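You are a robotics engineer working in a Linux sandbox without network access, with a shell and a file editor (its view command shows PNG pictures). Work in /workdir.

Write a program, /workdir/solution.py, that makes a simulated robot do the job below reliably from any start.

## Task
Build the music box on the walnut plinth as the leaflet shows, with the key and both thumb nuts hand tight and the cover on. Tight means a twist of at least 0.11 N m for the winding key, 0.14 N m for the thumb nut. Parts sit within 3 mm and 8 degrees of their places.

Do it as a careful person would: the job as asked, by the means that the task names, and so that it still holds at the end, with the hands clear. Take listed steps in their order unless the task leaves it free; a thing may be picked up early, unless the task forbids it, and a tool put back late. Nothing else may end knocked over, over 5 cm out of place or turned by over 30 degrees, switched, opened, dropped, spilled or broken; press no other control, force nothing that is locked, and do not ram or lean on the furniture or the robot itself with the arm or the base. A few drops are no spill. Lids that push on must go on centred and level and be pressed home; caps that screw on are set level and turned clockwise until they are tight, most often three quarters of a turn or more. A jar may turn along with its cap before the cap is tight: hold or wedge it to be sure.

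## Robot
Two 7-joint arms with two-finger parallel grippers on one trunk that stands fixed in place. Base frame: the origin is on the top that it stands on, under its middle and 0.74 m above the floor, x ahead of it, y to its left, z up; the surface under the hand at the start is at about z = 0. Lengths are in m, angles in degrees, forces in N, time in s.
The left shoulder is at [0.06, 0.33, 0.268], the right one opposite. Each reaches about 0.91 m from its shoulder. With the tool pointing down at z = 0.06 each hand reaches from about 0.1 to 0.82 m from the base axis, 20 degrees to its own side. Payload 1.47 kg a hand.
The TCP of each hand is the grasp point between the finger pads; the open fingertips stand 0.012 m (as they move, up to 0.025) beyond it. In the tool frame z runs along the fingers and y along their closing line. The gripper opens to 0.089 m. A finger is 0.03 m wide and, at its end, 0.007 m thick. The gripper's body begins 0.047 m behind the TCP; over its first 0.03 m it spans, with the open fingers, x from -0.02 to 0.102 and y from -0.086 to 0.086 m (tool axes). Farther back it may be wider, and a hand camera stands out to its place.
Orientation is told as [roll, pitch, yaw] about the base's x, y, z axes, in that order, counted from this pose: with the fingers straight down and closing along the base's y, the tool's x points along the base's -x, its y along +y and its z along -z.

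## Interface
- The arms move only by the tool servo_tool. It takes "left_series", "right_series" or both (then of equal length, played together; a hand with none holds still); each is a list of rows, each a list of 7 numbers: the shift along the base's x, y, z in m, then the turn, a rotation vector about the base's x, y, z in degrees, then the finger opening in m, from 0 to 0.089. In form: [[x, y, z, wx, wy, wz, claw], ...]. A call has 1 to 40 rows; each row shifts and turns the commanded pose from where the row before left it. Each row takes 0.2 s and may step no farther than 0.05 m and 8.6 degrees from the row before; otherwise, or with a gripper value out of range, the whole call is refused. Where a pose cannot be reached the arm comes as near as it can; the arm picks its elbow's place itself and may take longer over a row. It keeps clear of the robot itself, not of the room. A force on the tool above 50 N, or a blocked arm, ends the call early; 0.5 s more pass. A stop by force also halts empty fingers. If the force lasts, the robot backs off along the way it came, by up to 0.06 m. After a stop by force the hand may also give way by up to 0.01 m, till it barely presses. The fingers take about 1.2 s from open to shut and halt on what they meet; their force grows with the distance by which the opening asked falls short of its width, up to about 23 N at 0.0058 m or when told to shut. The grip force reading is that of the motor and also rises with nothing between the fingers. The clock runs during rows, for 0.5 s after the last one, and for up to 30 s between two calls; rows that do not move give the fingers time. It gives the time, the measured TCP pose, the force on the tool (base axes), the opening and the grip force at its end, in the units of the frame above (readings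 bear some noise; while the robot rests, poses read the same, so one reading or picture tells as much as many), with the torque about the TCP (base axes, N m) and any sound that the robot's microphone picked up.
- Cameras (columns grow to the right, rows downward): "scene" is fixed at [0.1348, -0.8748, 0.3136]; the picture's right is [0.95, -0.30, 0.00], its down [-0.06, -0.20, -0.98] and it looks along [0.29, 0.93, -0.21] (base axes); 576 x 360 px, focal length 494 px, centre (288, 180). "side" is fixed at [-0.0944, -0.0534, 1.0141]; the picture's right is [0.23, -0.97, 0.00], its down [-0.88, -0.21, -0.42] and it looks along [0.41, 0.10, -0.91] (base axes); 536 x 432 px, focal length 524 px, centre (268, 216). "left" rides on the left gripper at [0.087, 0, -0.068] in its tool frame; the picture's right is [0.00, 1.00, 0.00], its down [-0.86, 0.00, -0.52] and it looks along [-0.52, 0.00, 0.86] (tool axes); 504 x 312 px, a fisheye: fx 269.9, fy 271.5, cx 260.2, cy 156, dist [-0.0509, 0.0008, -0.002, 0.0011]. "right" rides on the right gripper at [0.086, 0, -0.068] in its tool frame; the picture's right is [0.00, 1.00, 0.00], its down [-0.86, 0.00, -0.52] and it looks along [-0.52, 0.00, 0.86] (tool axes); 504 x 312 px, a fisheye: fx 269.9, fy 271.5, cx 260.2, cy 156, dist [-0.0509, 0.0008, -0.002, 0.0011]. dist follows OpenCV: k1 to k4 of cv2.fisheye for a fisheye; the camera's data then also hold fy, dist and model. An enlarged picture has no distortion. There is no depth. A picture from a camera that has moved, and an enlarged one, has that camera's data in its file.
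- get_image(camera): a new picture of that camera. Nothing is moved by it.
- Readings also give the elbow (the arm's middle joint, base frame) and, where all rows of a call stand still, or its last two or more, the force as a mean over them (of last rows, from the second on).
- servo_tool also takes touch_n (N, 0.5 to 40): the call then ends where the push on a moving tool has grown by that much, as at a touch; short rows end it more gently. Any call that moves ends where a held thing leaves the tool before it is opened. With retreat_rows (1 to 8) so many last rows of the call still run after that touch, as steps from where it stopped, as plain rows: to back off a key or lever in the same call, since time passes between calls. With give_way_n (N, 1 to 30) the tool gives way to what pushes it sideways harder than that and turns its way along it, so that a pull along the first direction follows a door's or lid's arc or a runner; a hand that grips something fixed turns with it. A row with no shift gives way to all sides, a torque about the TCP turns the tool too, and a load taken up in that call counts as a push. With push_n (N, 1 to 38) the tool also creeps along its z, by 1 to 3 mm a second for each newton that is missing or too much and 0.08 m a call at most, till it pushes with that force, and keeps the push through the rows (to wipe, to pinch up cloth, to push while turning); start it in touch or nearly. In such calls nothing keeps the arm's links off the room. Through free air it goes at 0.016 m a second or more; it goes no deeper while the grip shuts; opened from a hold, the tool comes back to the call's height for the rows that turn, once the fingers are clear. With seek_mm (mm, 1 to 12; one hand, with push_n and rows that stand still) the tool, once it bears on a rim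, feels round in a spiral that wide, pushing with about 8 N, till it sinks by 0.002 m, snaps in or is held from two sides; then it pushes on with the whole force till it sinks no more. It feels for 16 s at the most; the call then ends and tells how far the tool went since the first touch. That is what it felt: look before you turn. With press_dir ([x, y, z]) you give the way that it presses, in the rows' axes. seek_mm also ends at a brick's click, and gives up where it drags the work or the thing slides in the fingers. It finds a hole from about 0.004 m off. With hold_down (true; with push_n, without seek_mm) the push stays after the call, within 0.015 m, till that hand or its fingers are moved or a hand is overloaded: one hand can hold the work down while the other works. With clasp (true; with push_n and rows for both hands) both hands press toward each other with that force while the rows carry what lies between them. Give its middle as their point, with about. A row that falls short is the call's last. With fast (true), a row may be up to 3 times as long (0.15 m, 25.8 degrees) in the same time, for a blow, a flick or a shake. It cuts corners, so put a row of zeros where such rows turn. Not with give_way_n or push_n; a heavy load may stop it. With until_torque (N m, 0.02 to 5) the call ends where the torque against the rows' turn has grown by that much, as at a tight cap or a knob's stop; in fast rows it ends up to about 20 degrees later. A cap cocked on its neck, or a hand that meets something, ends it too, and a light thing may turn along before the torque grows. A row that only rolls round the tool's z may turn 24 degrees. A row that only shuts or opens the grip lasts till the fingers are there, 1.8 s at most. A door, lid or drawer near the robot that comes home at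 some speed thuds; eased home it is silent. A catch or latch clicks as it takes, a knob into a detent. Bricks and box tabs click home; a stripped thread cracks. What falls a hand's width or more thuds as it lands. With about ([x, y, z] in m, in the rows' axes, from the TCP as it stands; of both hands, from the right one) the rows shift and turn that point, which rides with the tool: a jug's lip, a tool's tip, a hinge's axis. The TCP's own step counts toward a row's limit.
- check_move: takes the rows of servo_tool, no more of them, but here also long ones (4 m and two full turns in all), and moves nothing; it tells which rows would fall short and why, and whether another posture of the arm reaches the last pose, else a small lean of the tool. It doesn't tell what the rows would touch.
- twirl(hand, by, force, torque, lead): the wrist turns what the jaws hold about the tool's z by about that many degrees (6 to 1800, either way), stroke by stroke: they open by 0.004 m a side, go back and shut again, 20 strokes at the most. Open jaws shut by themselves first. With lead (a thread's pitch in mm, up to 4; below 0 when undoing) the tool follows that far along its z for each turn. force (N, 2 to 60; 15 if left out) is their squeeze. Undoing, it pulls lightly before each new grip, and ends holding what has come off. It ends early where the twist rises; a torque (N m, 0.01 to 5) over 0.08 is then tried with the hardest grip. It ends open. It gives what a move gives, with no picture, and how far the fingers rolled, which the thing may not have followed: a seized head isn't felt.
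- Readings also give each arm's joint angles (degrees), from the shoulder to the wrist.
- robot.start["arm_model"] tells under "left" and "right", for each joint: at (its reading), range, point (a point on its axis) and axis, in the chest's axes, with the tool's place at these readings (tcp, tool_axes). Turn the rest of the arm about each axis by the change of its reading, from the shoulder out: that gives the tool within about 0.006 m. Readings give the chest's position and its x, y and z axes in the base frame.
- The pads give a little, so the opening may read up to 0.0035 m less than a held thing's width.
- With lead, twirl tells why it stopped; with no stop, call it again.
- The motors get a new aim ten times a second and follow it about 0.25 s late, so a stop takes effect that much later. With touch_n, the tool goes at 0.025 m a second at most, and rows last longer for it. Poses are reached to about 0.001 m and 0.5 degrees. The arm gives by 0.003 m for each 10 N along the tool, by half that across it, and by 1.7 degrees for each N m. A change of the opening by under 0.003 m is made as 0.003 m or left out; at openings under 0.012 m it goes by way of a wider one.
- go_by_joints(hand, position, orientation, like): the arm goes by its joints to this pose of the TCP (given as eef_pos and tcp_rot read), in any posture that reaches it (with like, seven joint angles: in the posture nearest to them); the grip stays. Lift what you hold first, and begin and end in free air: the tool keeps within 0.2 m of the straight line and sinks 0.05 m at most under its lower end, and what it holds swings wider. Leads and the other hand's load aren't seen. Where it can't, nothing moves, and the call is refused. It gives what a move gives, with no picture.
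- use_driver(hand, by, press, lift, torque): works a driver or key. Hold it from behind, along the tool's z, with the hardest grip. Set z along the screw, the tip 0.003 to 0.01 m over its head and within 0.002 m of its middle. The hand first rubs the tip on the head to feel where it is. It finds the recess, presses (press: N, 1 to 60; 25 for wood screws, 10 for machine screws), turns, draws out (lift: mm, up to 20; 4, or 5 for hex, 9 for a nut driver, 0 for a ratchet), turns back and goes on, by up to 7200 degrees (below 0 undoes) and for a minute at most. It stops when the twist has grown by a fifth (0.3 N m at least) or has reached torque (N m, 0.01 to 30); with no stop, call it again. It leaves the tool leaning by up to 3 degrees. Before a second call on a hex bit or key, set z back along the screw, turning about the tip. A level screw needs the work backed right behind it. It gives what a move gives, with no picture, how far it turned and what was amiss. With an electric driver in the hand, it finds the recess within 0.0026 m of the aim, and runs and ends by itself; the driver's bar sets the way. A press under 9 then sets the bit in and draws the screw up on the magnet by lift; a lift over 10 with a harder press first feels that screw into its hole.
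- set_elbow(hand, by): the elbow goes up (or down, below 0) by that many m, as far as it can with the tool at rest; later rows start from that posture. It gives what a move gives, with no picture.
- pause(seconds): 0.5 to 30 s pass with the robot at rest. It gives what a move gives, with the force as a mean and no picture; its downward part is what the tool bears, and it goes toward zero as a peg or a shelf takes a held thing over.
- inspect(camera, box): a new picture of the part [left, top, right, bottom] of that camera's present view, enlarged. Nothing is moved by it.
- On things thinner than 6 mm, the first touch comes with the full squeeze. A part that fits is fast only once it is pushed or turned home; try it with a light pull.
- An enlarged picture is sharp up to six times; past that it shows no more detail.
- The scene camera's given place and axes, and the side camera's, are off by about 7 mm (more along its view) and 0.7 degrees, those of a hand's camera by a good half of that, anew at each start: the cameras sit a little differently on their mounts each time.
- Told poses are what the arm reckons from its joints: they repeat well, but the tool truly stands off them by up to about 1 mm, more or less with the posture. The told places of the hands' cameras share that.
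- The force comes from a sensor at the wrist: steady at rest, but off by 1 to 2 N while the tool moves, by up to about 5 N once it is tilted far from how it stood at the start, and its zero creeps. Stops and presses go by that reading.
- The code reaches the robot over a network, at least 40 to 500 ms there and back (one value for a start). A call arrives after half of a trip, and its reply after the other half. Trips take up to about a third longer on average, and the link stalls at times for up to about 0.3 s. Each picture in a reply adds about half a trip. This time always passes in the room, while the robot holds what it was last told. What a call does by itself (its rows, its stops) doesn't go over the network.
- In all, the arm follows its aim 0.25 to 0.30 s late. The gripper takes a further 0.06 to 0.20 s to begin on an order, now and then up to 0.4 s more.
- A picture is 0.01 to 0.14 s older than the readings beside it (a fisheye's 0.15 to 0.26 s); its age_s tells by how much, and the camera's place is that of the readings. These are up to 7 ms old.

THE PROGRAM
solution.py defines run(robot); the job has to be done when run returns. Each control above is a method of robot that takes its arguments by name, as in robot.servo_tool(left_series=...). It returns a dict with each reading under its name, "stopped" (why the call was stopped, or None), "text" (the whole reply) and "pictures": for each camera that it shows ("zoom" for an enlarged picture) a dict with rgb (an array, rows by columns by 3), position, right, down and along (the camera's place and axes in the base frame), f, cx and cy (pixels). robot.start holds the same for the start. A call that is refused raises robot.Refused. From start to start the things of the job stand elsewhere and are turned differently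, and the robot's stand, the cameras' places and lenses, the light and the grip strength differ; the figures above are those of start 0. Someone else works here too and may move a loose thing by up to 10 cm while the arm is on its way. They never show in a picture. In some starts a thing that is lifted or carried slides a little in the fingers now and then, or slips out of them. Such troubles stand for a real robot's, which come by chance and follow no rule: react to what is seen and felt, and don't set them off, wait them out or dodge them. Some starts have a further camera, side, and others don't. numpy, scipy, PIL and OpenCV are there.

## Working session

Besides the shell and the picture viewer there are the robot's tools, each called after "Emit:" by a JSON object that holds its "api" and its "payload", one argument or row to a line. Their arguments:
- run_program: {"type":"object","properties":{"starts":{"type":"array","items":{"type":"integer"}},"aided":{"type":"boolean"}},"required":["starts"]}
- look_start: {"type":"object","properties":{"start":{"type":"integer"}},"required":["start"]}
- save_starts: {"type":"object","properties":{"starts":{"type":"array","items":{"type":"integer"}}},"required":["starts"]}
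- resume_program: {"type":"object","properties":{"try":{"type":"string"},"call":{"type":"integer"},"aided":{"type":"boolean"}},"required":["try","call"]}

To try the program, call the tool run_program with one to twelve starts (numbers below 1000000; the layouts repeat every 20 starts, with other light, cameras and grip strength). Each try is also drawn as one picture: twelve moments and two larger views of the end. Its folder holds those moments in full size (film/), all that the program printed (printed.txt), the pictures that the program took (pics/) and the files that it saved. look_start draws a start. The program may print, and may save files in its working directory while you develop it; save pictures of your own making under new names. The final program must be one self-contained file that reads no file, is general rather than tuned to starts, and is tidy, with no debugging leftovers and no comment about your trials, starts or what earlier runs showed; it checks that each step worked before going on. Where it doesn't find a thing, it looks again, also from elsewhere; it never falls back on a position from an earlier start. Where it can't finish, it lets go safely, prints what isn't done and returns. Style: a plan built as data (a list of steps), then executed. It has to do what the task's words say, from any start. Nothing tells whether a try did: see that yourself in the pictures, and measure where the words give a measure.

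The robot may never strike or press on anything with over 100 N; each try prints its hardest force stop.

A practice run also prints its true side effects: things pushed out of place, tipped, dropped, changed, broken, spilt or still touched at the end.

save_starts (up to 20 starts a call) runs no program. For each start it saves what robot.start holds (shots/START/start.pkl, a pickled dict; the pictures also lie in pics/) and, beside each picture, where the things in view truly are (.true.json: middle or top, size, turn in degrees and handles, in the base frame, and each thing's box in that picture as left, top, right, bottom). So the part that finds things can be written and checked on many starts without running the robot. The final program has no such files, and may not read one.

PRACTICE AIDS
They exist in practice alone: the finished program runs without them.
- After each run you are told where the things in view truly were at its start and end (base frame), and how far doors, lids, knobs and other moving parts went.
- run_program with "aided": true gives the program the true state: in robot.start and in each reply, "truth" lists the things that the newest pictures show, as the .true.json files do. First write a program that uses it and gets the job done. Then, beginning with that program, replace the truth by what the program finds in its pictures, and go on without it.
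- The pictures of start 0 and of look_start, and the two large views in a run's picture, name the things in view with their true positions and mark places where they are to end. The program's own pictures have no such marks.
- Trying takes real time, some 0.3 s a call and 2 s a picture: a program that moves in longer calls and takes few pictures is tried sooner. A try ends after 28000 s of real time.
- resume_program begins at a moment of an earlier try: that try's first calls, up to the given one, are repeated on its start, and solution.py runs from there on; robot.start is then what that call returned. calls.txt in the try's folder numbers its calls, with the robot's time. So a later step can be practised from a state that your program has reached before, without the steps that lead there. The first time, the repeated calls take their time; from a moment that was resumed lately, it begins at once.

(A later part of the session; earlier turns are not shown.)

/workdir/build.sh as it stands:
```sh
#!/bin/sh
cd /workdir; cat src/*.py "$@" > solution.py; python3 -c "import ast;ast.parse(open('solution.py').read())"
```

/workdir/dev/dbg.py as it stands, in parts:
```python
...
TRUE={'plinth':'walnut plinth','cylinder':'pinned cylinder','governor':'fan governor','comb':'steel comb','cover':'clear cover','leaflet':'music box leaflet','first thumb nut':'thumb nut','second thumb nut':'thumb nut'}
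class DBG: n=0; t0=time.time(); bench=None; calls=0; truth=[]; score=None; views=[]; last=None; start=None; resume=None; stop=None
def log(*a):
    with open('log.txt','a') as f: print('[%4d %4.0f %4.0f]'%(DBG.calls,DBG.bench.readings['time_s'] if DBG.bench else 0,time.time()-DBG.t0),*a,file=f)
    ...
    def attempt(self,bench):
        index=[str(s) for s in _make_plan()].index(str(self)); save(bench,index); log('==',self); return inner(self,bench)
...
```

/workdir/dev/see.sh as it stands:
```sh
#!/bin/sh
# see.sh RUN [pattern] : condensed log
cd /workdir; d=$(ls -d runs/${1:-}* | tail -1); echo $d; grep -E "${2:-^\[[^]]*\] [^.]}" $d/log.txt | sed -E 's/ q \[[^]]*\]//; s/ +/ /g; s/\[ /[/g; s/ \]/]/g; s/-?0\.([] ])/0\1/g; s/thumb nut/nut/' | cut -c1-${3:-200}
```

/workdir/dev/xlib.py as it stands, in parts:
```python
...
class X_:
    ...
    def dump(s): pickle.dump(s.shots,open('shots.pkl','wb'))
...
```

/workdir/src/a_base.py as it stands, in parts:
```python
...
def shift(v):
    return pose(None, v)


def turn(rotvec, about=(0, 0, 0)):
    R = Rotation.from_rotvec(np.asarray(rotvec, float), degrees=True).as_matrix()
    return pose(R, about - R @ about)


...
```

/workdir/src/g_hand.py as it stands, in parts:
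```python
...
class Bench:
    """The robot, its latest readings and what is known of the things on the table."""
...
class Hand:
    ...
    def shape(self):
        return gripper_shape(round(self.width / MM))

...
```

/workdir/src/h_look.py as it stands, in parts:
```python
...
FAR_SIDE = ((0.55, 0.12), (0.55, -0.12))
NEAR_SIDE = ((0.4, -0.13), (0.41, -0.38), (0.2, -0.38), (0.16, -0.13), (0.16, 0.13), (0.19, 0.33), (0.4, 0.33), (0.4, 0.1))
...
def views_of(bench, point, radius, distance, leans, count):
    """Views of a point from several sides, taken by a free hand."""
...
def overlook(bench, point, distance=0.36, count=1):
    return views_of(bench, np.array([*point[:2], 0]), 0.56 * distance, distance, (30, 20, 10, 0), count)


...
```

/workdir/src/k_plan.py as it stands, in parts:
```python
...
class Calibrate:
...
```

```bash
cd /workdir; for s in 100 101; do sh dev/see.sh "*_start$s"; done
```

```text
runs/028_start100
[0 0 0] == calibrating the left camera
[2 1 2] CAL left 0.63 [-4.81 -0.35 0.6] [-0.32 0.08 0.08]
[2 1 2] == calibrating the right camera
[4 3 4] CAL right 0.63 [-0.85 1.5 1.52] [-0.26 -0.03 0.1]
[4 3 4] == finding the plinth and the parts
[11 21 21] STOCK [8, 11]
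[11 21 21] found leaflet 0.24 [677. -41. -0.2] [0 0 91.9] ERR [69. 28. -0.7] yaw 180 tilt 0/0
[37 70 156] STOCK [8, 11, 15, 18, 21, 24, 28, 31, 34, 37]
[37 70 156] ! stale leaflet ERR [69. 28. -0.7] yaw 180 tilt 0/0
[37 70 156] found plinth 0.35 [321. -14.5 -3.] [0 0 -104.1] ERR [0 -0.5 -3.] yaw -0 tilt 0/0
[37 70 156] found bedplate 0.50 [401.6 207.4 9.3] [2.1 7.4 14.3] ERR [-0.4 0.3 -0.9] yaw 0 tilt 8/7
[37 70 156] found cover 0.39 [417.1 -279.2 6.] [-0.4 0.9 88.6] ERR [-0.1 -0.5 -2.5] yaw -0 tilt 1/0
[37 70 156] found comb 0.50 [316.3 -327.7 15.2] [0.3 2.3 -89.4] ERR [-0.8 0.2 -0.8] yaw 1 tilt 2/0
[37 70 156] found cylinder 0.43 [322.5 -226.6 20.9] [167.1 -2. -90.5] ERR [-0.5 -1.6 -3.1] yaw -0 tilt 167/0
[37 70 156] found spring barrel 0.48 [216.8 291.8 3.6] [-3.2 -4.7 -1.9] ERR [-1.9 0.3 -1.4] yaw -136 tilt 6/18
[37 70 156] found first nut 0.55 [276.3 -227.1 8.2] [-2.2 -2. 1.8] ERR [-1.1 -0.8 0.2] yaw -27 tilt 3/0
[37 70 157] found second nut 0.50 [260 -308.4 7.2] [-4.7 1.9 -177.1] ERR [-0.3 0.8 -0.9] yaw -87 tilt 5/0
[37 70 157] found winding key 0.52 [259.1 165. 15.3] [105.5 2.8 -55.7] ERR [0 1. -0.7] yaw 0 tilt 105/106
[37 70 157] found governor 0.45 [209.2 360.3 -1.5] [0.3 -0.1 83.9] ERR [-0.7 1.3 -1.5] yaw 1 tilt 0/0
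[37 70 157] found cover board 0.37 [344.6 -271. -0.5] [0 0 -89.9] ERR [-0.4 -1. -1.] yaw 0 tilt 0/0
[37 70 157] found movement board 0.36 [325.2 220.6 -0.7] [0 0 -90.1] ERR [0.2 0.6 -1.2] yaw -0 tilt 0/0
[43 110 186] STUDY plinth 0.41 [320.4 -13.8 -1.4] [0 0 -104.1] moved 1.9 ERR [-0.6 0.2 -1.4] yaw -0 tilt 0/0 [40, 43]
[43 110 186] == mounting the bedplate
[49 125 204] STOCK [46, 49]
[49 125 204] ! stale leaflet ERR [69. 28. -0.7] yaw 180 tilt 0/0
[49 125 204] ! moved spring barrel 0.18 [208.6 294.9 7.4] [-177.8 17.5 178.1] ERR [-7. 2.5 -13.2] yaw 44 tilt 162/18
[49 125 204] ! moved winding key 0.40 [258.7 163.4 14.9] [105.5 -0.6 -56.8] ERR [-0.5 -0.7 -1.1] yaw -1 tilt 106/106
[55 141 221] STUDY bedplate 0.67 [401.1 206.8 9.2] [1.8 7.3 14.6] moved 0.7 ERR [-0.9 -0.2 -1.] yaw 1 tilt 8/7 [52, 55]
[55 141 221] PLAN bedplate [('l', 58, 'tilt 8'), ('l', 58, 'tilt 0')]
[60 153 230] track bedplate 0.67 moved [0 0.1 0.4] [0 -0.1 0] ERR [-0.9 -0.1 -0.6] yaw 1 tilt 7/7
[63 158 234] track bedplate 0.71 moved [0.1 0 0.2] [0 -0.1 0] ERR [-0.8 -0.1 -0.3] yaw 1 tilt 7/7
[71 169 249] load bedplate 0.50 moved [-0.4 -0.1 -0.5] [0 0.2 -0.1] ERR [-0.4 -0.4 -0.3] yaw 0 tilt 7/7
[73 175 255] !! While mounting the bedplate: the bedplate slipped out of the fingers.
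[73 175 255] == mounting the bedplate
[81 189 283] STOCK [78, 81]
[81 189 283] ! stale leaflet ERR [69. 28. -0.7] yaw 180 tilt 0/0
[81 189 283] found bedplate 0.66 [338.9 5.6 29.6] [179.5 0.1 -97.] ERR [-0.2 0.7 -24.4] yaw 0 tilt 179/0
[81 189 283] ! stale spring barrel ERR [-7. 2.5 -13.2] yaw 44 tilt 162/18
[87 215 305] STUDY bedplate 0.70 [338.4 5.7 29.1] [-179.8 0 83.1] moved 0.6 ERR [-0.7 0.7 -24.9] yaw -180 tilt 180/0 [84, 87]
[87 215 305] !SEAT bedplate [17.9 19.5 -23.5] [177. -32.8 -0.3]
[93 227 318] STUDY plinth 0.44 [320.4 -13.9 -1.6] [0 0 -104.1] moved 0.2 ERR [-0.6 0.1 -1.6] yaw -0 tilt 0/0 [90, 93]
[99 239 330] STUDY bedplate 0.64 [338.5 5.6 28.8] [-179.9 0 83.] moved 0.3 ERR [-0.6 0.7 -25.2] yaw -180 tilt 180/0 [96, 99]
[99 239 330] !SEAT bedplate [18.1 19.6 -23.6] [-176.9 33. 0.2]
[99 239 331] PLAN bedplate None
[99 239 331] !! While mounting the bedplate: neither hand can take the bedplate.
[99 239 331] == mounting the bedplate
[105 255 357] STOCK [102, 105]
[105 255 357] ! stale leaflet ERR [69. 28. -0.7] yaw 180 tilt 0/0
[105 255 357] ! stale bedplate ERR [-0.6 0.7 -25.2] yaw -180 tilt 180/0
[105 255 357] ! stale spring barrel ERR [-7. 2.5 -13.2] yaw 44 tilt 162/18
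[111 276 377] STUDY bedplate 0.65 [338.6 5.6 23.1] [-0.2 0 -97.] moved 24.2 ERR [-0.4 0.6 -0.9] yaw 0 tilt 0/0 [108, 111]
[111 276 377] !SEAT bedplate [18.3 19.5 0.6] [0 0.2 7.2]
[117 288 390] STUDY plinth 0.44 [320.5 -13.9 -1.7] [0 0 -104.2] moved 0.2 ERR [-0.5 0.1 -1.7] yaw -0 tilt 0/0 [114, 117]
[123 300 404] STUDY bedplate 0.58 [338.5 5.6 22.6] [-0.2 0 -97.] moved 0.4 ERR [-0.5 0.6 -1.4] yaw -0 tilt 0/0 [120, 123]
[123 300 404] !SEAT bedplate [18. 19.5 0.3] [0.1 0.1 7.2]
[123 300 404] PLAN bedplate None
[123 300 404] !! While mounting the bedplate: neither hand can take the bedplate.
[123 300 404] == mounting the bedplate
[129 316 430] STOCK [126, 129]
[129 316 430] ! stale leaflet ERR [69. 28. -0.7] yaw 180 tilt 0/0
[129 316 430] ! stale spring barrel ERR [-7. 2.5 -13.2] yaw 44 tilt 162/18
[135 337 451] STUDY bedplate 0.63 [338.5 5.4 22.6] [0 0 -96.9] moved 0.2 ERR [-0.5 0.4 -1.4] yaw 0 tilt 0/0 [132, 135]
[135 337 451] !SEAT bedplate [18.1 19.3 0.3] [0 0 7.3]
[141 350 463] STUDY plinth 0.44 [320.4 -14. -1.8] [0 0 -104.1] moved 0.2 ERR [-0.6 0 -1.8] yaw -0 tilt 0/0 [138, 141]
[147 361 476] STUDY bedplate 0.62 [338.6 5.6 23.] [-0.1 0 -97.] moved 0.4 ERR [-0.4 0.6 -1.] yaw 0 tilt 0/0 [144, 147]
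[147 361 476] !SEAT bedplate [18.2 19.6 0.8] [0 0.1 7.1]
[147 361 476] PLAN bedplate None
[147 361 476] !! While mounting the bedplate: neither hand can take the bedplate.
[147 361 476] == mounting the bedplate
[153 376 496] STOCK [150, 153]
[153 376 496] ! stale leaflet ERR [69. 28. -0.7] yaw 180 tilt 0/0
[153 376 496] ! stale spring barrel ERR [-7. 2.5 -13.2] yaw 44 tilt 162/18
[159 393 512] STUDY bedplate 0.61 [338.5 5.5 22.7] [-0.1 0 -96.9] moved 0.3 ERR [-0.5 0.5 -1.3] yaw 0 tilt 0/0 [156, 159]
[159 393 512] !SEAT bedplate [18. 19.4 0.5] [0 0.1 7.2]
[165 405 526] STUDY plinth 0.42 [320.4 -14.1 -2.1] [0 0 -104.] moved 0.3 ERR [-0.6 -0.1 -2.1] yaw -0 tilt 0/0 [162, 165]
[171 417 539] STUDY bedplate 0.61 [338.5 5.5 23.] [0 0 -96.9] moved 0.3 ERR [-0.5 0.5 -1.] yaw 0 tilt 0/0 [168, 171]
[171 417 539] !SEAT bedplate [18.2 19.6 1.1] [0 0 7.1]
[171 417 540] PLAN bedplate None
[171 417 540] !! While mounting the bedplate: neither hand can take the bedplate.
[171 417 540] == mounting the bedplate
[177 433 559] STOCK [174, 177]
[177 433 559] ! stale leaflet ERR [69. 28. -0.7] yaw 180 tilt 0/0
[177 433 559] ! stale spring barrel ERR [-7. 2.5 -13.2] yaw 44 tilt 162/18
[183 449 574] STUDY bedplate 0.63 [338.4 5.3 22.7] [-0.2 0 -96.9] moved 0.4 ERR [-0.6 0.3 -1.3] yaw 0 tilt 0/0 [180, 183]
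[183 449 574] !SEAT bedplate [18. 19.4 0.8] [0.1 0.2 7.1]
[189 461 586] STUDY plinth 0.48 [320.3 -14.2 -1.6] [0 0 -104.1] moved 0.5 ERR [-0.7 -0.2 -1.6] yaw -0 tilt 0/0 [186, 189]
[195 473 601] STUDY bedplate 0.59 [338.5 5.5 22.9] [-0.1 -0.1 -96.9] moved 0.4 ERR [-0.4 0.5 -1.1] yaw 0 tilt 0/0 [192, 195]
[195 473 601] !SEAT bedplate [18.3 19.7 0.5] [0 0.1 7.2]
[195 473 601] PLAN bedplate None
[195 473 601] !! While mounting the bedplate: neither hand can take the bedplate.
[195 473 601] == mounting the bedplate
[201 486 619] STOCK [198, 201]
[201 486 619] ! stale leaflet ERR [69. 28. -0.7] yaw 180 tilt 0/0
[201 486 619] ! stale spring barrel ERR [-7. 2.5 -13.2] yaw 44 tilt 162/18
[207 502 634] STUDY bedplate 0.60 [338.5 5.5 23.] [-0.2 0 -96.9] moved 0.0 ERR [-0.4 0.5 -1.] yaw 0 tilt 0/0 [204, 207]
[207 502 634] !SEAT bedplate [18.3 19.7 0.6] [0 0.2 7.2]
[213 513 647] STUDY plinth 0.45 [320.5 -14. -1.6] [0 0 -104.1] moved 0.3 ERR [-0.5 0 -1.6] yaw -0 tilt 0/0 [210, 213]
[219 525 659] STUDY bedplate 0.61 [338.4 5.5 22.6] [-0.2 0 -96.9] moved 0.4 ERR [-0.5 0.5 -1.4] yaw 0 tilt 0/0 [216, 219]
[219 525 659] !SEAT bedplate [18. 19.5 0.2] [0.1 0.2 7.2]
[219 525 660] PLAN bedplate None
[219 525 660] !! While mounting the bedplate: neither hand can take the bedplate.
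[220 533 665] !! Not done: mounting the bedplate.
runs/028_start101
[0 0 0] == calibrating the left camera
[2 1 2] CAL left 0.55 [-1.12 -1.79 2.33] [0.15 0.13 -0.07]
[2 1 2] == calibrating the right camera
[4 2 3] CAL right 0.60 [-0.08 2.25 2.22] [-0.15 0.23 0.16]
[4 2 3] == finding the plinth and the parts
[11 16 18] STOCK [8, 11]
[11 16 18] found leaflet 0.53 [593.6 -73.3 0.4] [0 0 -85.5] ERR [-2.4 -0.3 -0.1] yaw 0 tilt 0/0
[37 52 141] STOCK [8, 11, 15, 18, 21, 24, 28, 31, 34, 37]
[37 52 141] found plinth 0.33 [327. -17.3 -0.3] [0 0 -84.7] ERR [0 0.7 -0.3] yaw 0 tilt 0/0
[37 52 142] found bedplate 0.51 [401.1 221.1 24.8] [-177.4 1.7 71.8] ERR [-0.7 -1.1 -22.2] yaw 180 tilt 177/0
[37 52 142] found cover 0.37 [406.2 -246.9 10] [0.9 -0.9 93.5] ERR [-0.1 -0.4 1.5] yaw 180 tilt 1/0
[37 52 142] found comb 0.62 [320.7 -310.3 15.3] [-1.2 0.3 -86.5] ERR [-0.2 0.1 -0.9] yaw -1 tilt 1/0
[37 52 142] found cylinder 0.41 [287.6 -214.3 17.9] [154. -0.5 27.4] ERR [-0.4 -0.3 -1.1] yaw 0 tilt 154/0
[37 52 142] found spring barrel 0.51 [200.7 303.3 0.5] [2. 3.9 10] ERR [0.3 1.1 0.5] yaw 175 tilt 4/0
[37 52 142] found first nut 0.62 [227.7 -158.3 8.] [-0.3 -1.7 -3.6] ERR [0.4 -0.2 0] yaw 89 tilt 2/0
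[37 52 142] found second nut 0.61 [280.8 -300 7.4] [0.7 -1.8 -177.4] ERR [0.1 0.1 -0.7] yaw -145 tilt 2/0
[37 52 142] found winding key 0.37 [308.7 169.1 12.5] [100.3 -0.3 9.6] ERR [-0.4 0.1 -2.5] yaw -0 tilt 100/105
[37 52 142] found governor 0.34 [287.8 303.5 10.5] [0.1 4.5 -126.7] ERR [0.9 0.5 2.4] yaw 0 tilt 5/0
[37 52 142] found cover board 0.41 [344.6 -250.7 2.4] [0 0 -86.4] ERR [-0.4 0.3 1.9] yaw -0 tilt 0/0
[37 52 142] found movement board 0.46 [331.1 236.4 -1.1] [0 0 -89.7] ERR [0.1 0.4 -1.6] yaw 0 tilt 0/0
[43 89 169] STUDY plinth 0.41 [327.3 -18.1 -0.6] [0 0 -84.9] moved 0.9 ERR [0.3 -0.1 -0.6] yaw 0 tilt 0/0 [40, 43]
[43 89 169] == mounting the bedplate
[49 101 186] STOCK [46, 49]
[49 101 186] ! stale bedplate ERR [-0.7 -1.1 -22.2] yaw 180 tilt 177/0
[49 101 186] ! moved governor 0.30 [304. 288.7 61.7] [158.3 -1.2 -126.5] ERR [12.7 -9.9 21.] yaw 0 tilt 158/0
[55 115 200] STUDY bedplate 0.64 [400.7 222.2 22.1] [-179.6 0 71.6] moved 3.1 ERR [-0.4 0.2 -24.9] yaw 180 tilt 180/0 [52, 55]
[55 115 203] PLAN bedplate None
[55 115 203] !! While mounting the bedplate: neither hand can take the bedplate.
[55 115 203] == mounting the bedplate
[61 128 217] STOCK [58, 61]
[61 128 217] ! stale bedplate ERR [-0.4 0.2 -24.9] yaw 180 tilt 180/0
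[61 128 217] ! stale governor ERR [12.7 -9.9 21.] yaw 0 tilt 158/0
[67 139 230] STUDY bedplate 0.61 [400.4 221.8 22.2] [-179.7 0.1 71.6] moved 0.5 ERR [-0.7 -0.2 -24.8] yaw 180 tilt 180/0 [64, 67]
[67 139 233] PLAN bedplate None
[67 139 233] !! While mounting the bedplate: neither hand can take the bedplate.
[67 139 233] == mounting the bedplate
[73 153 248] STOCK [70, 73]
[73 153 248] ! stale bedplate ERR [-0.7 -0.2 -24.8] yaw 180 tilt 180/0
[73 153 248] ! stale governor ERR [12.7 -9.9 21.] yaw 0 tilt 158/0
[79 165 262] STUDY bedplate 0.56 [400.7 222.4 22.8] [179.9 0.1 -108.5] moved 0.9 ERR [-0.4 0.4 -24.2] yaw -0 tilt 180/0 [76, 79]
[79 165 266] PLAN bedplate None
[79 165 266] !! While mounting the bedplate: neither hand can take the bedplate.
[79 165 266] == mounting the bedplate
[85 180 281] STOCK [82, 85]
[85 180 281] ! stale bedplate ERR [-0.4 0.4 -24.2] yaw -0 tilt 180/0
[85 180 281] ! stale governor ERR [12.7 -9.9 21.] yaw 0 tilt 158/0
[91 190 292] STUDY bedplate 0.63 [400.5 222.3 21.9] [-179.5 0 71.6] moved 1.0 ERR [-0.6 0.3 -25.1] yaw 180 tilt 179/0 [88, 91]
[91 190 295] PLAN bedplate None
[91 190 295] !! While mounting the bedplate: neither hand can take the bedplate.
[91 190 295] == mounting the bedplate
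[97 204 312] STOCK [94, 97]
[97 204 312] ! stale bedplate ERR [-0.6 0.3 -25.1] yaw 180 tilt 179/0
[97 204 312] ! moved winding key 0.31 [311.1 170.8 24.] [103. -5.1 11.6] ERR [2.6 2. 8.4] yaw 2 tilt 103/105
[97 204 312] ! stale governor ERR [12.7 -9.9 21.] yaw 0 tilt 158/0
[103 215 324] STUDY bedplate 0.66 [400.4 222.1 22.1] [-179.5 0.1 71.6] moved 0.4 ERR [-0.8 0.1 -24.9] yaw 180 tilt 179/0 [100, 103]
[103 215 327] PLAN bedplate None
[103 215 327] !! While mounting the bedplate: neither hand can take the bedplate.
[103 215 327] == mounting the bedplate
[109 229 342] STOCK [106, 109]
[109 229 342] ! stale bedplate ERR [-0.8 0.1 -24.9] yaw 180 tilt 179/0
[109 229 342] ! stale winding key ERR [2.6 2. 8.4] yaw 2 tilt 103/105
[109 229 342] ! stale governor ERR [12.7 -9.9 21.] yaw 0 tilt 158/0
[115 240 355] STUDY bedplate 0.63 [400.5 222. 22.2] [-179.8 0 71.6] moved 0.3 ERR [-0.6 0 -24.8] yaw 180 tilt 180/0 [112, 115]
[115 240 358] PLAN bedplate None
[115 240 358] !! While mounting the bedplate: neither hand can take the bedplate.
[115 240 358] == mounting the bedplate
[121 252 373] STOCK [118, 121]
[121 252 373] ! stale bedplate ERR [-0.6 0 -24.8] yaw 180 tilt 180/0
[121 252 373] ! stale winding key ERR [2.6 2. 8.4] yaw 2 tilt 103/105
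[121 252 373] ! stale governor ERR [12.7 -9.9 21.] yaw 0 tilt 158/0
[127 263 385] STUDY bedplate 0.63 [400.3 222.1 22.] [-179.5 0 71.6] moved 0.3 ERR [-0.8 0.1 -25.] yaw 180 tilt 180/0 [124, 127]
[127 263 388] PLAN bedplate None
[127 263 388] !! While mounting the bedplate: neither hand can take the bedplate.
[128 273 395] !! Not done: mounting the bedplate.
```

```bash
cd /workdir; sh dev/see.sh "*_start100" "^\[ +(6[6-9]|7[0-4]) " 230; cat > dev/collect.py <<'E'
def from_truth(bench):
    truth=list(DBG.truth)
    for n,t in bench.things.items():
        m=[x for x in truth if x['name']==TRUE.get(n,n)]
        if not m: continue
        x=m[0]; truth.remove(x); mid=t.shape.middle*(1,1,1)
        if n=='plinth': mid=np.array([0,0,.03])
        t.pose=shift(np.array(x['centre']))@turn(Z*x['yaw'])@turn(X*(x['tilt'] if n=='winding key' else 0))@shift(-mid); t.known=True
def run(robot):
    bench=Bench(robot); DBG.truth=list(robot.start['truth']); from_truth(bench); sets=[]
    Calibrate(0).attempt(bench); Calibrate(1).attempt(bench); views=[]
    for spots,distance in ((FAR_SIDE,0.5),(NEAR_SIDE,0.36)):
        for spot in spots:
            try: views+=overlook(bench,spot+bench.random.uniform(-0.015,0.015,2),distance)
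            except NoWay as e: log('!noway',spot,e)
    sets.append(('survey',None,[v.call for v in views])); from_truth(bench)
    for n in ('plinth','bedplate','spring barrel','winding key','governor','cylinder','comb','first thumb nut','second thumb nut','cover'):
        try:
            t=bench.things[n]
            if n in('spring barrel','bedplate','first thumb nut','comb'): sets.append(('round',n,[v.call for v in overlook(bench,t.middle,count=2)]))
            from_truth(bench); r=t.shape.radius+0.02
            sets.append(('study',n,[v.call for v in views_of(bench,t.middle,r,0.16+0.7*r,(0,20,-15),2)]))
        except Trouble as e: log('!trouble',n,e)
    pickle.dump(sets,open('sets.pkl','wb'))
E
./build.sh dev/dbg.py dev/collect.py
```

```text
runs/028_start100
[66 162 237] . servo l 1 [-1. -1. 0 0 0 0] -> [409. 208.7 30.8] [-2.0, -7.1, -165.6] F [-0.1, -0.3, 0.1] Tz 0.0 w 68.0 room 70 
[67 164 238] . servo l 1 [1. 0 0 0 0 0] -> [410.1 208.7 31.] [-2.0, -7.1, -165.6] F [-0.1, -0.3, 0.1] Tz 0.0 w 68.0 room 70 
[68 166 242] . servo l 1 [0 0 0 0 0 0] -> [410 208.7 30.8] [-1.8, -7.0, -165.7] F [-0.4, 0.1, 0.3] Tz 0.02 w 58.0 room 70 
[69 168 245] . servo l 6 [0 0 20 0 0 0] {'touch_n': 12} -> [410.3 208.2 49.9] [-1.9, -7.0, -165.7] F [0.2, 0.0, -3.6] Tz 0.0 w 58.0 room 70 
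[70 169 247] . pause ('l', [0.0, 0.0, -3.8], 0.01)
[71 169 249] load bedplate 0.50 moved [-0.4 -0.1 -0.5] [0 0.2 -0.1] ERR [-0.4 -0.4 -0.3] yaw 0 tilt 7/7
[72 172 252] . servo l 3 [0 0 25. 0 0 0] -> [409.4 208.4 75.5] [-1.8, -7.0, -165.7] F [0.1, -0.2, -3.8] Tz 0.0 w 58.0 room 70 
[73 175 255] . go_by l -> [333.5 -3. 100.1] [-0.3, -0.5, 86.8] F [-1.1, -0.7, -0.1] Tz 0.0 w 26.8 room 70 stopped (left hand): the held thing left the tool; the commanded pose 
[73 175 255] !! While mounting the bedplate: the bedplate slipped out of the fingers.
[73 175 255] == mounting the bedplate
[74 176 257] . servo l 3 [0 0 30 0 0 0] -> [334.8 -1.3 130.4] [-0.3, -0.4, 87.2] F [-0.3, -0.3, -0.2] Tz 0.0 w 0.0 room 70 
```

Emit:
{"api": "run_program", "payload": {
  "starts": [100,101,102,103,104,105,106,108,111,113,116,119],
  "aided": true
}}

```text
start 100: the program ran to its end; ended at 228 s after 122 calls; force stops 0; side effects: none; picture: runs/029_start100/film.png
truly, at the start (base frame, m): walnut plinth middle [0.321, -0.014, 0.03], turned -104.0 degrees; bedplate middle [0.404, 0.207, 0.025], turned 14.0 degrees; spring barrel middle [0.218, 0.292, 0.013], turned 134.0 degrees; pinned cylinder middle [0.323, -0.225, 0.024], turned -90.0 degrees; fan governor middle [0.21, 0.359, 0.017], turned 83.0 degrees; steel comb middle [0.324, -0.328, 0.021], turned -90.0 degrees; clear cover middle [0.417, -0.278, 0.047], turned 89.0 degrees; winding key middle [0.25, 0.158, 0.013], turned -56.0 degrees; thumb nut middle [0.277, -0.226, 0.017], turned 29.0 degrees; thumb nut middle [0.26, -0.31, 0.017], turned -90.0 degrees; music box leaflet middle [0.608, -0.069, 0.133], turned -88.0 degrees; cover board middle [0.345, -0.27, 0.016], turned -90.0 degrees; movement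 board middle [0.325, 0.22, 0.009], turned -90.0 degrees; pen pot middle [0.65, 0.48, 0.049], turned -70.0 degrees
truly, at the end (base frame, m): walnut plinth middle [0.321, -0.014, 0.03], turned -104.0 degrees; bedplate middle [0.404, 0.207, 0.025], turned 14.0 degrees; spring barrel middle [0.218, 0.292, 0.013], turned 134.0 degrees; pinned cylinder middle [0.323, -0.225, 0.024], turned -90.0 degrees; fan governor middle [0.21, 0.359, 0.017], turned 83.0 degrees; steel comb middle [0.324, -0.328, 0.021], turned -90.0 degrees; clear cover middle [0.417, -0.278, 0.047], turned 89.0 degrees; winding key middle [0.25, 0.158, 0.013], turned -56.0 degrees; thumb nut middle [0.277, -0.226, 0.017], turned 29.0 degrees; thumb nut middle [0.26, -0.31, 0.017], turned -90.0 degrees; cover board middle [0.345, -0.27, 0.016], turned -90.0 degrees; music box leaflet middle [0.608, -0.069, 0.133], turned -88.0 degrees; tape measure middle [0.65, -0.52, 0.033], turned -65.0 degrees

start 101: the program ran to its end; ended at 181 s after 122 calls; force stops 0; side effects: none; picture: runs/029_start101/film.png
truly, at the start (base frame, m): walnut plinth middle [0.327, -0.018, 0.03], turned -85.0 degrees; bedplate middle [0.401, 0.222, 0.032], turned -108.0 degrees; spring barrel middle [0.201, 0.302, 0.008], turned -165.0 degrees; pinned cylinder middle [0.288, -0.214, 0.019], turned 27.0 degrees; fan governor middle [0.286, 0.302, 0.025], turned -127.0 degrees; steel comb middle [0.328, -0.31, 0.021], turned -86.0 degrees; clear cover middle [0.407, -0.247, 0.047], turned -86.0 degrees; winding key middle [0.311, 0.158, 0.013], turned 10.0 degrees; thumb nut middle [0.227, -0.158, 0.017], turned -93.0 degrees; thumb nut middle [0.281, -0.3, 0.017], turned -32.0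 degrees; movement board middle [0.331, 0.236, 0.009], turned -90.0 degrees; music box leaflet middle [0.596, -0.073, 0.133], turned -86.0 degrees; cover board middle [0.345, -0.251, 0.016], turned -86.0 degrees
truly, at the end (base frame, m): walnut plinth middle [0.327, -0.018, 0.03], turned -85.0 degrees; bedplate middle [0.401, 0.222, 0.032], turned -108.0 degrees; spring barrel middle [0.201, 0.302, 0.008], turned -165.0 degrees; pinned cylinder middle [0.288, -0.214, 0.019], turned 27.0 degrees; fan governor middle [0.286, 0.302, 0.025], turned -127.0 degrees; steel comb middle [0.328, -0.31, 0.021], turned -86.0 degrees; clear cover middle [0.407, -0.247, 0.047], turned -86.0 degrees; winding key middle [0.311, 0.158, 0.013], turned 10.0 degrees; thumb nut middle [0.227, -0.158, 0.017], turned -93.0 degrees; thumb nut middle [0.281, -0.3, 0.017], turned -32.0 degrees; cover board middle [0.345, -0.251, 0.016], turned -86.0 degrees; music box leaflet middle [0.596, -0.073, 0.133], turned -86.0 degrees; tape measure middle [0.65, -0.52, 0.033], turned -65.0 degrees

start 102: the program ran to its end; ended at 214 s after 127 calls; force stops 0; side effects: none; picture: runs/029_start102/film.png
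truly, at the start (base frame, m): walnut plinth middle [0.258, -0.053, 0.03], turned -88.0 degrees; bedplate middle [0.324, 0.141, 0.032], turned -105.0 degrees; spring barrel middle [0.198, 0.303, 0.008], turned 8.0 degrees; pinned cylinder middle [0.234, -0.226, 0.019], turned 154.0 degrees; fan governor middle [0.099, 0.175, 0.017], turned 24.0 degrees; steel comb middle [0.276, -0.391, 0.021], turned -93.0 degrees; clear cover middle [0.362, -0.338, 0.047], turned -93.0 degrees; winding key middle [0.243, 0.085, 0.013], turned 97.0 degrees; thumb nut middle [0.353, -0.187, 0.009], turned -146.0 degrees; thumb nut middle [0.213, -0.37, 0.017], turned -93.0 degrees; music box leaflet middle [0.539, -0.037, 0.133], turned -91.0 degrees; cover board middle [0.3, -0.335, 0.016], turned -93.0 degrees; movement board middle [0.275, 0.17, 0.009], turned -90.0 degrees; pen pot middle [0.6, 0.43, 0.049], turned -70.0 degrees
truly, at the end (base frame, m): walnut plinth middle [0.258, -0.053, 0.03], turned -88.0 degrees; bedplate middle [0.324, 0.141, 0.032], turned -105.0 degrees; spring barrel middle [0.198, 0.303, 0.008], turned 8.0 degrees; pinned cylinder middle [0.234, -0.226, 0.019], turned 154.0 degrees; fan governor middle [0.099, 0.175, 0.017], turned 24.0 degrees; steel comb middle [0.276, -0.391, 0.021], turned -93.0 degrees; clear cover middle [0.362, -0.338, 0.047], turned -93.0 degrees; winding key middle [0.243, 0.085, 0.013], turned 97.0 degrees; thumb nut middle [0.353, -0.187, 0.009], turned -146.0 degrees; thumb nut middle [0.213, -0.37, 0.017], turned -93.0 degrees; cover board middle [0.3, -0.335, 0.016], turned -93.0 degrees; music box leaflet middle [0.539, -0.037, 0.133], turned -91.0 degrees; tape measure middle [0.6, -0.57, 0.033], turned -65.0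 degrees

start 103: the program ran to its end; ended at 233 s after 131 calls; force stops 0; side effects: none; picture: runs/029_start103/film.png
truly, at the start (base frame, m): walnut plinth middle [0.201, -0.119, 0.03], turned -98.0 degrees; bedplate middle [0.271, 0.087, 0.032], turned 113.0 degrees; spring barrel middle [0.189, 0.234, 0.012], turned -68.0 degrees; pinned cylinder middle [0.224, -0.3, 0.019], turned 107.0 degrees; fan governor middle [0.04, 0.098, 0.017], turned 75.0 degrees; steel comb middle [0.229, -0.432, 0.021], turned -95.0 degrees; clear cover middle [0.375, -0.463, 0.044], turned 17.0 degrees; winding key middle [0.177, 0.054, 0.019], turned -90.0 degrees; thumb nut middle [0.279, -0.318, 0.017], turned -67.0 degrees; thumb nut middle [0.18, -0.405, 0.017], turned -40.0 degrees; music box leaflet middle [0.505, -0.146, 0.133], turned -90.0 degrees; tape measure middle [0.55, -0.62, 0.033], turned -65.0 degrees; cover board middle [0.255, -0.376, 0.016], turned -95.0 degrees; movement board middle [0.225, 0.12, 0.009], turned -90.0 degrees
truly, at the end (base frame, m): walnut plinth middle [0.201, -0.119, 0.03], turned -98.0 degrees; bedplate middle [0.271, 0.087, 0.032], turned 113.0 degrees; spring barrel middle [0.189, 0.234, 0.012], turned -68.0 degrees; pinned cylinder middle [0.224, -0.3, 0.019], turned 107.0 degrees; fan governor middle [0.04, 0.098, 0.017], turned 75.0 degrees; steel comb middle [0.229, -0.432, 0.021], turned -95.0 degrees; clear cover middle [0.375, -0.463, 0.044], turned 17.0 degrees; winding key middle [0.177, 0.054, 0.019], turned -90.0 degrees; thumb nut middle [0.279, -0.318, 0.017], turned -67.0 degrees; thumb nut middle [0.18, -0.405, 0.017], turned -40.0 degrees; cover board middle [0.255, -0.376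, 0.016], turned -95.0 degrees; tape measure middle [0.55, -0.62, 0.033], turned -65.0 degrees; music box leaflet middle [0.505, -0.146, 0.133], turned -90.0 degrees

start 104: the program ran to its end; ended at 187 s after 122 calls; force stops 0; side effects: none; picture: runs/029_start104/film.png
truly, at the start (base frame, m): walnut plinth middle [0.327, -0.033, 0.03], turned -93.0 degrees; bedplate middle [0.373, 0.22, 0.032], turned -90.0 degrees; spring barrel middle [0.246, 0.335, 0.012], turned 91.0 degrees; pinned cylinder middle [0.323, -0.225, 0.024], turned -90.0 degrees; fan governor middle [0.189, 0.236, 0.017], turned 85.0 degrees; steel comb middle [0.324, -0.328, 0.021], turned -90.0 degrees; clear cover middle [0.469, -0.329, 0.046], turned -26.0 degrees; winding key middle [0.295, 0.104, 0.005], turned -32.0 degrees; thumb nut middle [0.392, -0.202, 0.017], turned -155.0 degrees; thumb nut middle [0.26, -0.31, 0.017], turned -90.0 degrees; music box leaflet middle [0.587, 0.108, 0.133], turned -86.0 degrees; cover board middle [0.345, -0.27, 0.016], turned -90.0 degrees; movement board middle [0.325, 0.22, 0.009], turned -90.0 degrees
truly, at the end (base frame, m): walnut plinth middle [0.327, -0.033, 0.03], turned -93.0 degrees; bedplate middle [0.373, 0.22, 0.032], turned -90.0 degrees; spring barrel middle [0.246, 0.335, 0.012], turned 91.0 degrees; pinned cylinder middle [0.323, -0.225, 0.024], turned -90.0 degrees; fan governor middle [0.189, 0.236, 0.017], turned 85.0 degrees; steel comb middle [0.324, -0.328, 0.021], turned -90.0 degrees; clear cover middle [0.469, -0.329, 0.046], turned -26.0 degrees; winding key middle [0.295, 0.104, 0.005], turned -32.0 degrees; thumb nut middle [0.392, -0.202, 0.017], turned -155.0 degrees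; thumb nut middle [0.26, -0.31, 0.017], turned -90.0 degrees; cover board middle [0.345, -0.27, 0.016], turned -90.0 degrees; tape measure middle [0.65, -0.52, 0.033], turned -65.0 degrees; music box leaflet middle [0.587, 0.108, 0.133], turned -86.0 degrees

start 105: the program ran to its end; ended at 217 s after 124 calls; force stops 0; side effects: none; picture: runs/029_start105/film.png
truly, at the start (base frame, m): walnut plinth middle [0.302, -0.113, 0.03], turned -110.0 degrees; bedplate middle [0.382, 0.136, 0.032], turned -82.0 degrees; spring barrel middle [0.298, 0.175, 0.016], turned 49.0 degrees; pinned cylinder middle [0.28, -0.275, 0.019], turned 18.0 degrees; fan governor middle [0.168, 0.247, 0.017], turned -101.0 degrees; steel comb middle [0.324, -0.428, 0.021], turned -90.0 degrees; clear cover middle [0.407, -0.371, 0.047], turned -90.0 degrees; winding key middle [0.261, 0.064, 0.013], turned 67.0 degrees; thumb nut middle [0.268, -0.364, 0.017], turned -54.0 degrees; thumb nut middle [0.281, -0.423, 0.017], turned 116.0 degrees; music box leaflet middle [0.601, -0.077, 0.133], turned -93.0 degrees; cover board middle [0.345, -0.371, 0.016], turned -90.0 degrees; movement board middle [0.335, 0.129, 0.009], turned -82.0 degrees
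truly, at the end (base frame, m): walnut plinth middle [0.302, -0.113, 0.03], turned -110.0 degrees; bedplate middle [0.382, 0.136, 0.032], turned -82.0 degrees; spring barrel middle [0.298, 0.175, 0.016], turned 49.0 degrees; pinned cylinder middle [0.28, -0.275, 0.019], turned 18.0 degrees; fan governor middle [0.168, 0.247, 0.017], turned -101.0 degrees; steel comb middle [0.324, -0.428, 0.021], turned -90.0 degrees; clear cover middle [0.407, -0.371, 0.047], turned -90.0 degrees; winding key middle [0.261, 0.064, 0.013], turned 67.0 degrees; thumb nut middle [0.268, -0.364, 0.017], turned -54.0 degrees; thumb nut middle [0.281, -0.423, 0.017], turned 116.0 degrees; cover board middle [0.345, -0.371, 0.016], turned -90.0 degrees; tape measure middle [0.65, -0.62, 0.033], turned -65.0 degrees; music box leaflet middle [0.601, -0.077, 0.133], turned -93.0 degrees

start 106: the program ran to its end; ended at 205 s after 124 calls; force stops 0; side effects: none; picture: runs/029_start106/film.png
truly, at the start (base frame, m): walnut plinth middle [0.27, -0.11, 0.03], turned -87.0 degrees; bedplate middle [0.279, 0.125, 0.023], turned -11.0 degrees; spring barrel middle [0.226, 0.264, 0.008], turned 108.0 degrees; pinned cylinder middle [0.35, -0.323, 0.019], turned -122.0 degrees; fan governor middle [0.169, 0.233, 0.017], turned -86.0 degrees; steel comb middle [0.274, -0.428, 0.021], turned -90.0 degrees; clear cover middle [0.396, -0.462, 0.045], turned -14.0 degrees; winding key middle [0.182, 0.022, 0.012], turned 38.0 degrees; thumb nut middle [0.248, -0.28, 0.017], turned 102.0 degrees; thumb nut middle [0.21, -0.41, 0.017], turned -90.0 degrees; music box leaflet middle [0.547, -0.14, 0.133], turned -93.0 degrees; movement board middle [0.275, 0.12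, 0.009], turned -90.0 degrees; cover board middle [0.295, -0.37, 0.016], turned -90.0 degrees
truly, at the end (base frame, m): walnut plinth middle [0.27, -0.11, 0.03], turned -87.0 degrees; bedplate middle [0.279, 0.125, 0.023], turned -11.0 degrees; spring barrel middle [0.226, 0.264, 0.008], turned 108.0 degrees; pinned cylinder middle [0.35, -0.323, 0.019], turned -122.0 degrees; fan governor middle [0.169, 0.233, 0.017], turned -86.0 degrees; steel comb middle [0.274, -0.428, 0.021], turned -90.0 degrees; clear cover middle [0.396, -0.462, 0.045], turned -14.0 degrees; winding key middle [0.182, 0.022, 0.012], turned 38.0 degrees; thumb nut middle [0.248, -0.28, 0.017], turned 102.0 degrees; thumb nut middle [0.21, -0.41, 0.017], turned -90.0 degrees; cover board middle [0.295, -0.37, 0.016], turned -90.0 degrees; tape measure middle [0.6, -0.62, 0.033], turned -65.0 degrees; music box leaflet middle [0.547, -0.14, 0.133], turned -93.0 degrees

start 108: the program ran to its end; ended at 222 s after 122 calls; force stops 0; side effects: none; picture: runs/029_start108/film.png
truly, at the start (base frame, m): walnut plinth middle [0.307, -0.017, 0.03], turned -88.0 degrees; bedplate middle [0.389, 0.21, 0.032], turned -70.0 degrees; spring barrel middle [0.194, 0.268, 0.008], turned -34.0 degrees; pinned cylinder middle [0.282, -0.166, 0.019], turned 135.0 degrees; fan governor middle [0.248, 0.281, 0.025], turned -88.0 degrees; steel comb middle [0.324, -0.328, 0.021], turned -90.0 degrees; clear cover middle [0.441, -0.338, 0.047], turned 171.0 degrees; winding key middle [0.274, 0.115, 0.011], turned 37.0 degrees; thumb nut middle [0.264, -0.24, 0.017], turned 83.0 degrees; thumb nut middle [0.26, -0.31, 0.017], turned -90.0 degrees; cover board middle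 [0.345, -0.27, 0.016], turned -90.0 degrees; movement board middle [0.325, 0.22, 0.009], turned -90.0 degrees; music box leaflet middle [0.601, 0.019, 0.133], turned -87.0 degrees; pen pot middle [0.65, 0.48, 0.049], turned -70.0 degrees
truly, at the end (base frame, m): walnut plinth middle [0.307, -0.017, 0.03], turned -88.0 degrees; bedplate middle [0.389, 0.21, 0.032], turned -70.0 degrees; spring barrel middle [0.194, 0.268, 0.008], turned -34.0 degrees; pinned cylinder middle [0.282, -0.166, 0.019], turned 135.0 degrees; fan governor middle [0.248, 0.281, 0.025], turned -88.0 degrees; steel comb middle [0.324, -0.328, 0.021], turned -90.0 degrees; clear cover middle [0.441, -0.338, 0.047], turned 171.0 degrees; winding key middle [0.274, 0.115, 0.011], turned 37.0 degrees; thumb nut middle [0.264, -0.24, 0.017], turned 83.0 degrees; thumb nut middle [0.26, -0.31, 0.017], turned -90.0 degrees; cover board middle [0.345, -0.27, 0.016], turned -90.0 degrees; tape measure middle [0.65, -0.52, 0.033], turned -65.0 degrees; music box leaflet middle [0.601, 0.019, 0.133], turned -87.0 degrees

start 111: the program ran to its end; ended at 493 s after 236 calls; force stops 0; side effects: none; picture: runs/029_start111/film.png
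truly, at the start (base frame, m): walnut plinth middle [0.25, -0.12, 0.03], turned -90.0 degrees; bedplate middle [0.186, 0.045, 0.024], turned -157.0 degrees; spring barrel middle [0.136, 0.167, 0.008], turned -149.0 degrees; pinned cylinder middle [0.189, -0.269, 0.019], turned -22.0 degrees; fan governor middle [0.242, 0.206, 0.025], turned -77.0 degrees; steel comb middle [0.259, -0.435, 0.021], turned -94.0 degrees; clear cover middle [0.366, -0.468, 0.046], turned 100.0 degrees; winding key middle [0.333, -0.018, 0.005], turned 113.0 degrees; thumb nut middle [0.324, -0.312, 0.017], turned 150.0 degrees; thumb nut middle [0.213, -0.413, 0.017], turned 100.0 degrees; music box leaflet middle [0.542, -0.144, 0.133], turned -90.0 degrees; movement board middle [0.275, 0.12, 0.009], turned -90.0 degrees; cover board middle [0.284, -0.378, 0.016], turned -94.0 degrees; tape measure middle [0.6, -0.62, 0.033], turned -65.0 degrees
truly, at the end (base frame, m): walnut plinth middle [0.25, -0.12, 0.03], turned -90.0 degrees; bedplate middle [0.186, 0.045, 0.024], turned -157.0 degrees; spring barrel middle [0.136, 0.167, 0.008], turned -149.0 degrees; pinned cylinder middle [0.189, -0.269, 0.019], turned -22.0 degrees; fan governor middle [0.242, 0.206, 0.025], turned -77.0 degrees; steel comb middle [0.259, -0.435, 0.021], turned -94.0 degrees; clear cover middle [0.366, -0.468, 0.046], turned 100.0 degrees; winding key middle [0.333, -0.018, 0.005], turned 113.0 degrees; thumb nut middle [0.324, -0.312, 0.017], turned 150.0 degrees; thumb nut middle [0.213, -0.413, 0.017], turned 100.0 degrees

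start 113: the program ran to its end; ended at 189 s after 122 calls; force stops 0; side effects: none; picture: runs/029_start113/film.png
truly, at the start (base frame, m): walnut plinth middle [0.316, 0.073, 0.03], turned -95.0 degrees; bedplate middle [0.403, 0.36, 0.028], turned 34.0 degrees; spring barrel middle [0.244, 0.388, 0.016], turned 52.0 degrees; pinned cylinder middle [0.359, -0.086, 0.019], turned -61.0 degrees; fan governor middle [0.189, 0.338, 0.017], turned 103.0 degrees; steel comb middle [0.335, -0.242, 0.021], turned -89.0 degrees; clear cover middle [0.476, -0.24, 0.046], turned -24.0 degrees; winding key middle [0.345, 0.262, 0.013], turned -47.0 degrees; thumb nut middle [0.254, -0.176, 0.017], turned -22.0 degrees; thumb nut middle [0.27, -0.226, 0.017], turned -89.0 degrees; cover board middle [0.354, -0.184, 0.016], turned -89.0 degrees; movement board middle [0.331, 0.329, 0.009], turned -83.0 degrees; music box leaflet middle [0.613, 0.093, 0.133], turned -91.0 degrees
truly, at the end (base frame, m): walnut plinth middle [0.316, 0.073, 0.03], turned -95.0 degrees; bedplate middle [0.403, 0.36, 0.028], turned 34.0 degrees; spring barrel middle [0.244, 0.388, 0.016], turned 52.0 degrees; pinned cylinder middle [0.359, -0.086, 0.019], turned -61.0 degrees; fan governor middle [0.189, 0.338, 0.017], turned 103.0 degrees; steel comb middle [0.335, -0.242, 0.021], turned -89.0 degrees; clear cover middle [0.476, -0.24, 0.046], turned -24.0 degrees; winding key middle [0.345, 0.262, 0.013], turned -47.0 degrees; thumb nut middle [0.254, -0.176, 0.017], turned -22.0 degrees; thumb nut middle [0.27, -0.226, 0.017], turned -89.0 degrees; cover board middle [0.354, -0.184, 0.016], turned -89.0 degrees; tape measure middle [0.65, -0.42, 0.033],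 turned -65.0 degrees; music box leaflet middle [0.613, 0.093, 0.133], turned -91.0 degrees

start 116: the program ran to its end; ended at 248 s after 153 calls; force stops 0; side effects: none; picture: runs/029_start116/film.png
truly, at the start (base frame, m): walnut plinth middle [0.277, -0.009, 0.03], turned -102.0 degrees; bedplate middle [0.356, 0.252, 0.026], turned -145.0 degrees; spring barrel middle [0.108, 0.213, 0.008], turned 31.0 degrees; pinned cylinder middle [0.301, -0.129, 0.011], turned -161.0 degrees; fan governor middle [0.159, 0.332, 0.007], turned 2.0 degrees; steel comb middle [0.281, -0.347, 0.021], turned -91.0 degrees; clear cover middle [0.425, -0.362, 0.046], turned -31.0 degrees; winding key middle [0.23, 0.147, 0.013], turned -46.0 degrees; thumb nut middle [0.201, -0.145, 0.009], turned 79.0 degrees; thumb nut middle [0.217, -0.327, 0.017], turned -91.0 degrees; music box leaflet middle [0.566, 0.03, 0.133], turned -90.0 degrees; cover board middle [0.303, -0.289, 0.016], turned -91.0 degrees; movement board middle [0.285, 0.241, 0.009], turned -86.0 degrees
truly, at the end (base frame, m): walnut plinth middle [0.277, -0.009, 0.03], turned -102.0 degrees; bedplate middle [0.356, 0.252, 0.026], turned -145.0 degrees; spring barrel middle [0.108, 0.213, 0.008], turned 31.0 degrees; pinned cylinder middle [0.301, -0.129, 0.011], turned -161.0 degrees; fan governor middle [0.159, 0.332, 0.007], turned 2.0 degrees; steel comb middle [0.281, -0.347, 0.021], turned -91.0 degrees; clear cover middle [0.425, -0.362, 0.046], turned -31.0 degrees; winding key middle [0.23, 0.147, 0.013], turned -46.0 degrees; thumb nut middle [0.201, -0.145, 0.009], turned 79.0 degrees; thumb nut middle [0.217, -0.327, 0.017], turned -91.0 degrees; cover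 board middle [0.303, -0.289, 0.016], turned -91.0 degrees; tape measure middle [0.6, -0.52, 0.033], turned -65.0 degrees; music box leaflet middle [0.566, 0.03, 0.133], turned -90.0 degrees

start 119: the program ran to its end; ended at 228 s after 124 calls; force stops 0; side effects: none; picture: runs/029_start119/film.png
truly, at the start (base frame, m): walnut plinth middle [0.25, -0.12, 0.03], turned -90.0 degrees; bedplate middle [0.312, 0.128, 0.032], turned -90.0 degrees; spring barrel middle [0.245, 0.227, 0.016], turned 27.0 degrees; pinned cylinder middle [0.327, -0.245, 0.011], turned -174.0 degrees; fan governor middle [0.222, 0.086, 0.025], turned 25.0 degrees; steel comb middle [0.274, -0.428, 0.021], turned -90.0 degrees; clear cover middle [0.386, -0.416, 0.047], turned -179.0 degrees; winding key middle [0.32, 0.019, 0.008], turned 67.0 degrees; thumb nut middle [0.192, -0.253, 0.009], turned 46.0 degrees; thumb nut middle [0.21, -0.41, 0.017], turned -90.0 degrees; music box leaflet middle [0.546, -0.119, 0.133], turned -86.0 degrees; movement board middle [0.264, 0.128, 0.009], turned -90.0 degrees; cover board middle [0.295, -0.37, 0.016], turned -90.0 degrees; tape measure middle [0.6, -0.62, 0.033], turned -65.0 degrees; pen pot middle [0.6, 0.38, 0.049], turned -70.0 degrees
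truly, at the end (base frame, m): walnut plinth middle [0.25, -0.12, 0.03], turned -90.0 degrees; bedplate middle [0.312, 0.128, 0.032], turned -90.0 degrees; spring barrel middle [0.245, 0.227, 0.016], turned 27.0 degrees; pinned cylinder middle [0.327, -0.245, 0.011], turned -174.0 degrees; fan governor middle [0.222, 0.086, 0.025], turned 25.0 degrees; steel comb middle [0.274, -0.428, 0.021], turned -90.0 degrees; clear cover middle [0.386, -0.416, 0.047], turned -179.0 degrees; winding key middle [0.32, 0.019, 0.008], turned 67.0 degrees; thumb nut middle [0.192, -0.253, 0.009], turned 46.0 degrees; thumb nut middle [0.21, -0.41, 0.017], turned -90.0 degrees; cover board middle [0.295, -0.37, 0.016], turned -90.0 degrees; tape measure middle [0.6, -0.62, 0.033], turned -65.0 degrees; music box leaflet middle [0.546, -0.119, 0.133], turned -86.0 degrees
```

```bash
cd /workdir; grep -h '\] !' runs/029_*/log.txt | cut -c1-200 | sed -E 's/^\[[^]]*\] //' | sort | uniq -c | sort -rn | head; sh dev/see.sh "029_start111" "^\[ +(2[0-9]|3[0-3]) " 170; sh dev/see.sh "029_start116" "touch_n" 170 | head -8
```

```text
     69 !REFUSED go_by_joints was refused: it found no way there; nothing moved
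      1 !trouble cover neither camera can get a view
      1 !noway (0.2, -0.38) neither camera can get a view
runs/029_start111
[20 55 56] . servo r 9 [0 0 40 0 0 0] {'touch_n': 10} -> [227.6 -693.8 564.4] [-0.1, -0.1, 0.0] F [0.0, 0.1, 0.0] Tz 0.0 w 89.0 room -32 
[21 58 58] . servo r 9 [0 0 40 0 0 0] {'touch_n': 10} -> [226.7 -693.4 583.3] [-0.2, -0.1, 0.0] F [0.1, 0.0, 0.0] Tz 0.0 w 89.0 room -32 right hand out of reach, approach
[22 61 62] . go_by l -> [361.2 -124.3 260.7] [-0.3, 30.1, 179.8] F [-0.1, 0.7, 0.8] Tz -0.04 w 89.0 room 70 
[23 63 63] . pause
[25 67 67] . go_by l -> [299.9 360.3 550.5] [-0.1, 0.0, -19.9] F [0.4, 0.4, -0.2] Tz 0.0 w 89.0 room 55 
[26 70 75] . servo r 9 [0 0 40 0 0 0] {'touch_n': 10} -> [227. -692.4 584.9] [-0.2, -0.1, 0.0] F [0.3, -0.2, 0.0] Tz 0.0 w 89.0 room -31 right hand out of reach, approach
[27 72 82] . servo r 9 [0 0 40 0 0 0] {'touch_n': 10} -> [226.2 -692. 584.4] [-0.1, 0.0, 0.0] F [0.2, -0.2, 0.2] Tz 0.01 w 89.0 room -30 right hand out of reach, approach
[28 74 83] . servo r 9 [0 0 40 0 0 0] {'touch_n': 10} -> [226.3 -691.7 585.4] [-0.3, -0.1, 0.0] F [0.0, 0.1, 0.0] Tz 0.0 w 89.0 room -30 right hand out of reach, approach
[29 80 92] . go_by l -> [383.1 -351.9 261.4] [0.0, 30.0, 149.9] F [-0.1, 0.9, 0.6] Tz -0.05 w 89.0 room 67 
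[30 82 93] . pause
[32 86 98] . go_by l -> [300.6 360.2 549.6] [-0.2, 0.0, -19.8] F [-0.1, 0.4, 0.0] Tz 0.0 w 89.0 room 56 
[33 91 106] . servo r 9 [0 0 40 0 0 0] {'touch_n': 10} -> [226. -691.3 586.] [-0.3, -0.1, 0.0] F [0.0, 0.0, 0.0] Tz 0.0 w 89.0 room -29 right hand out of reach, approache
runs/029_start116
```

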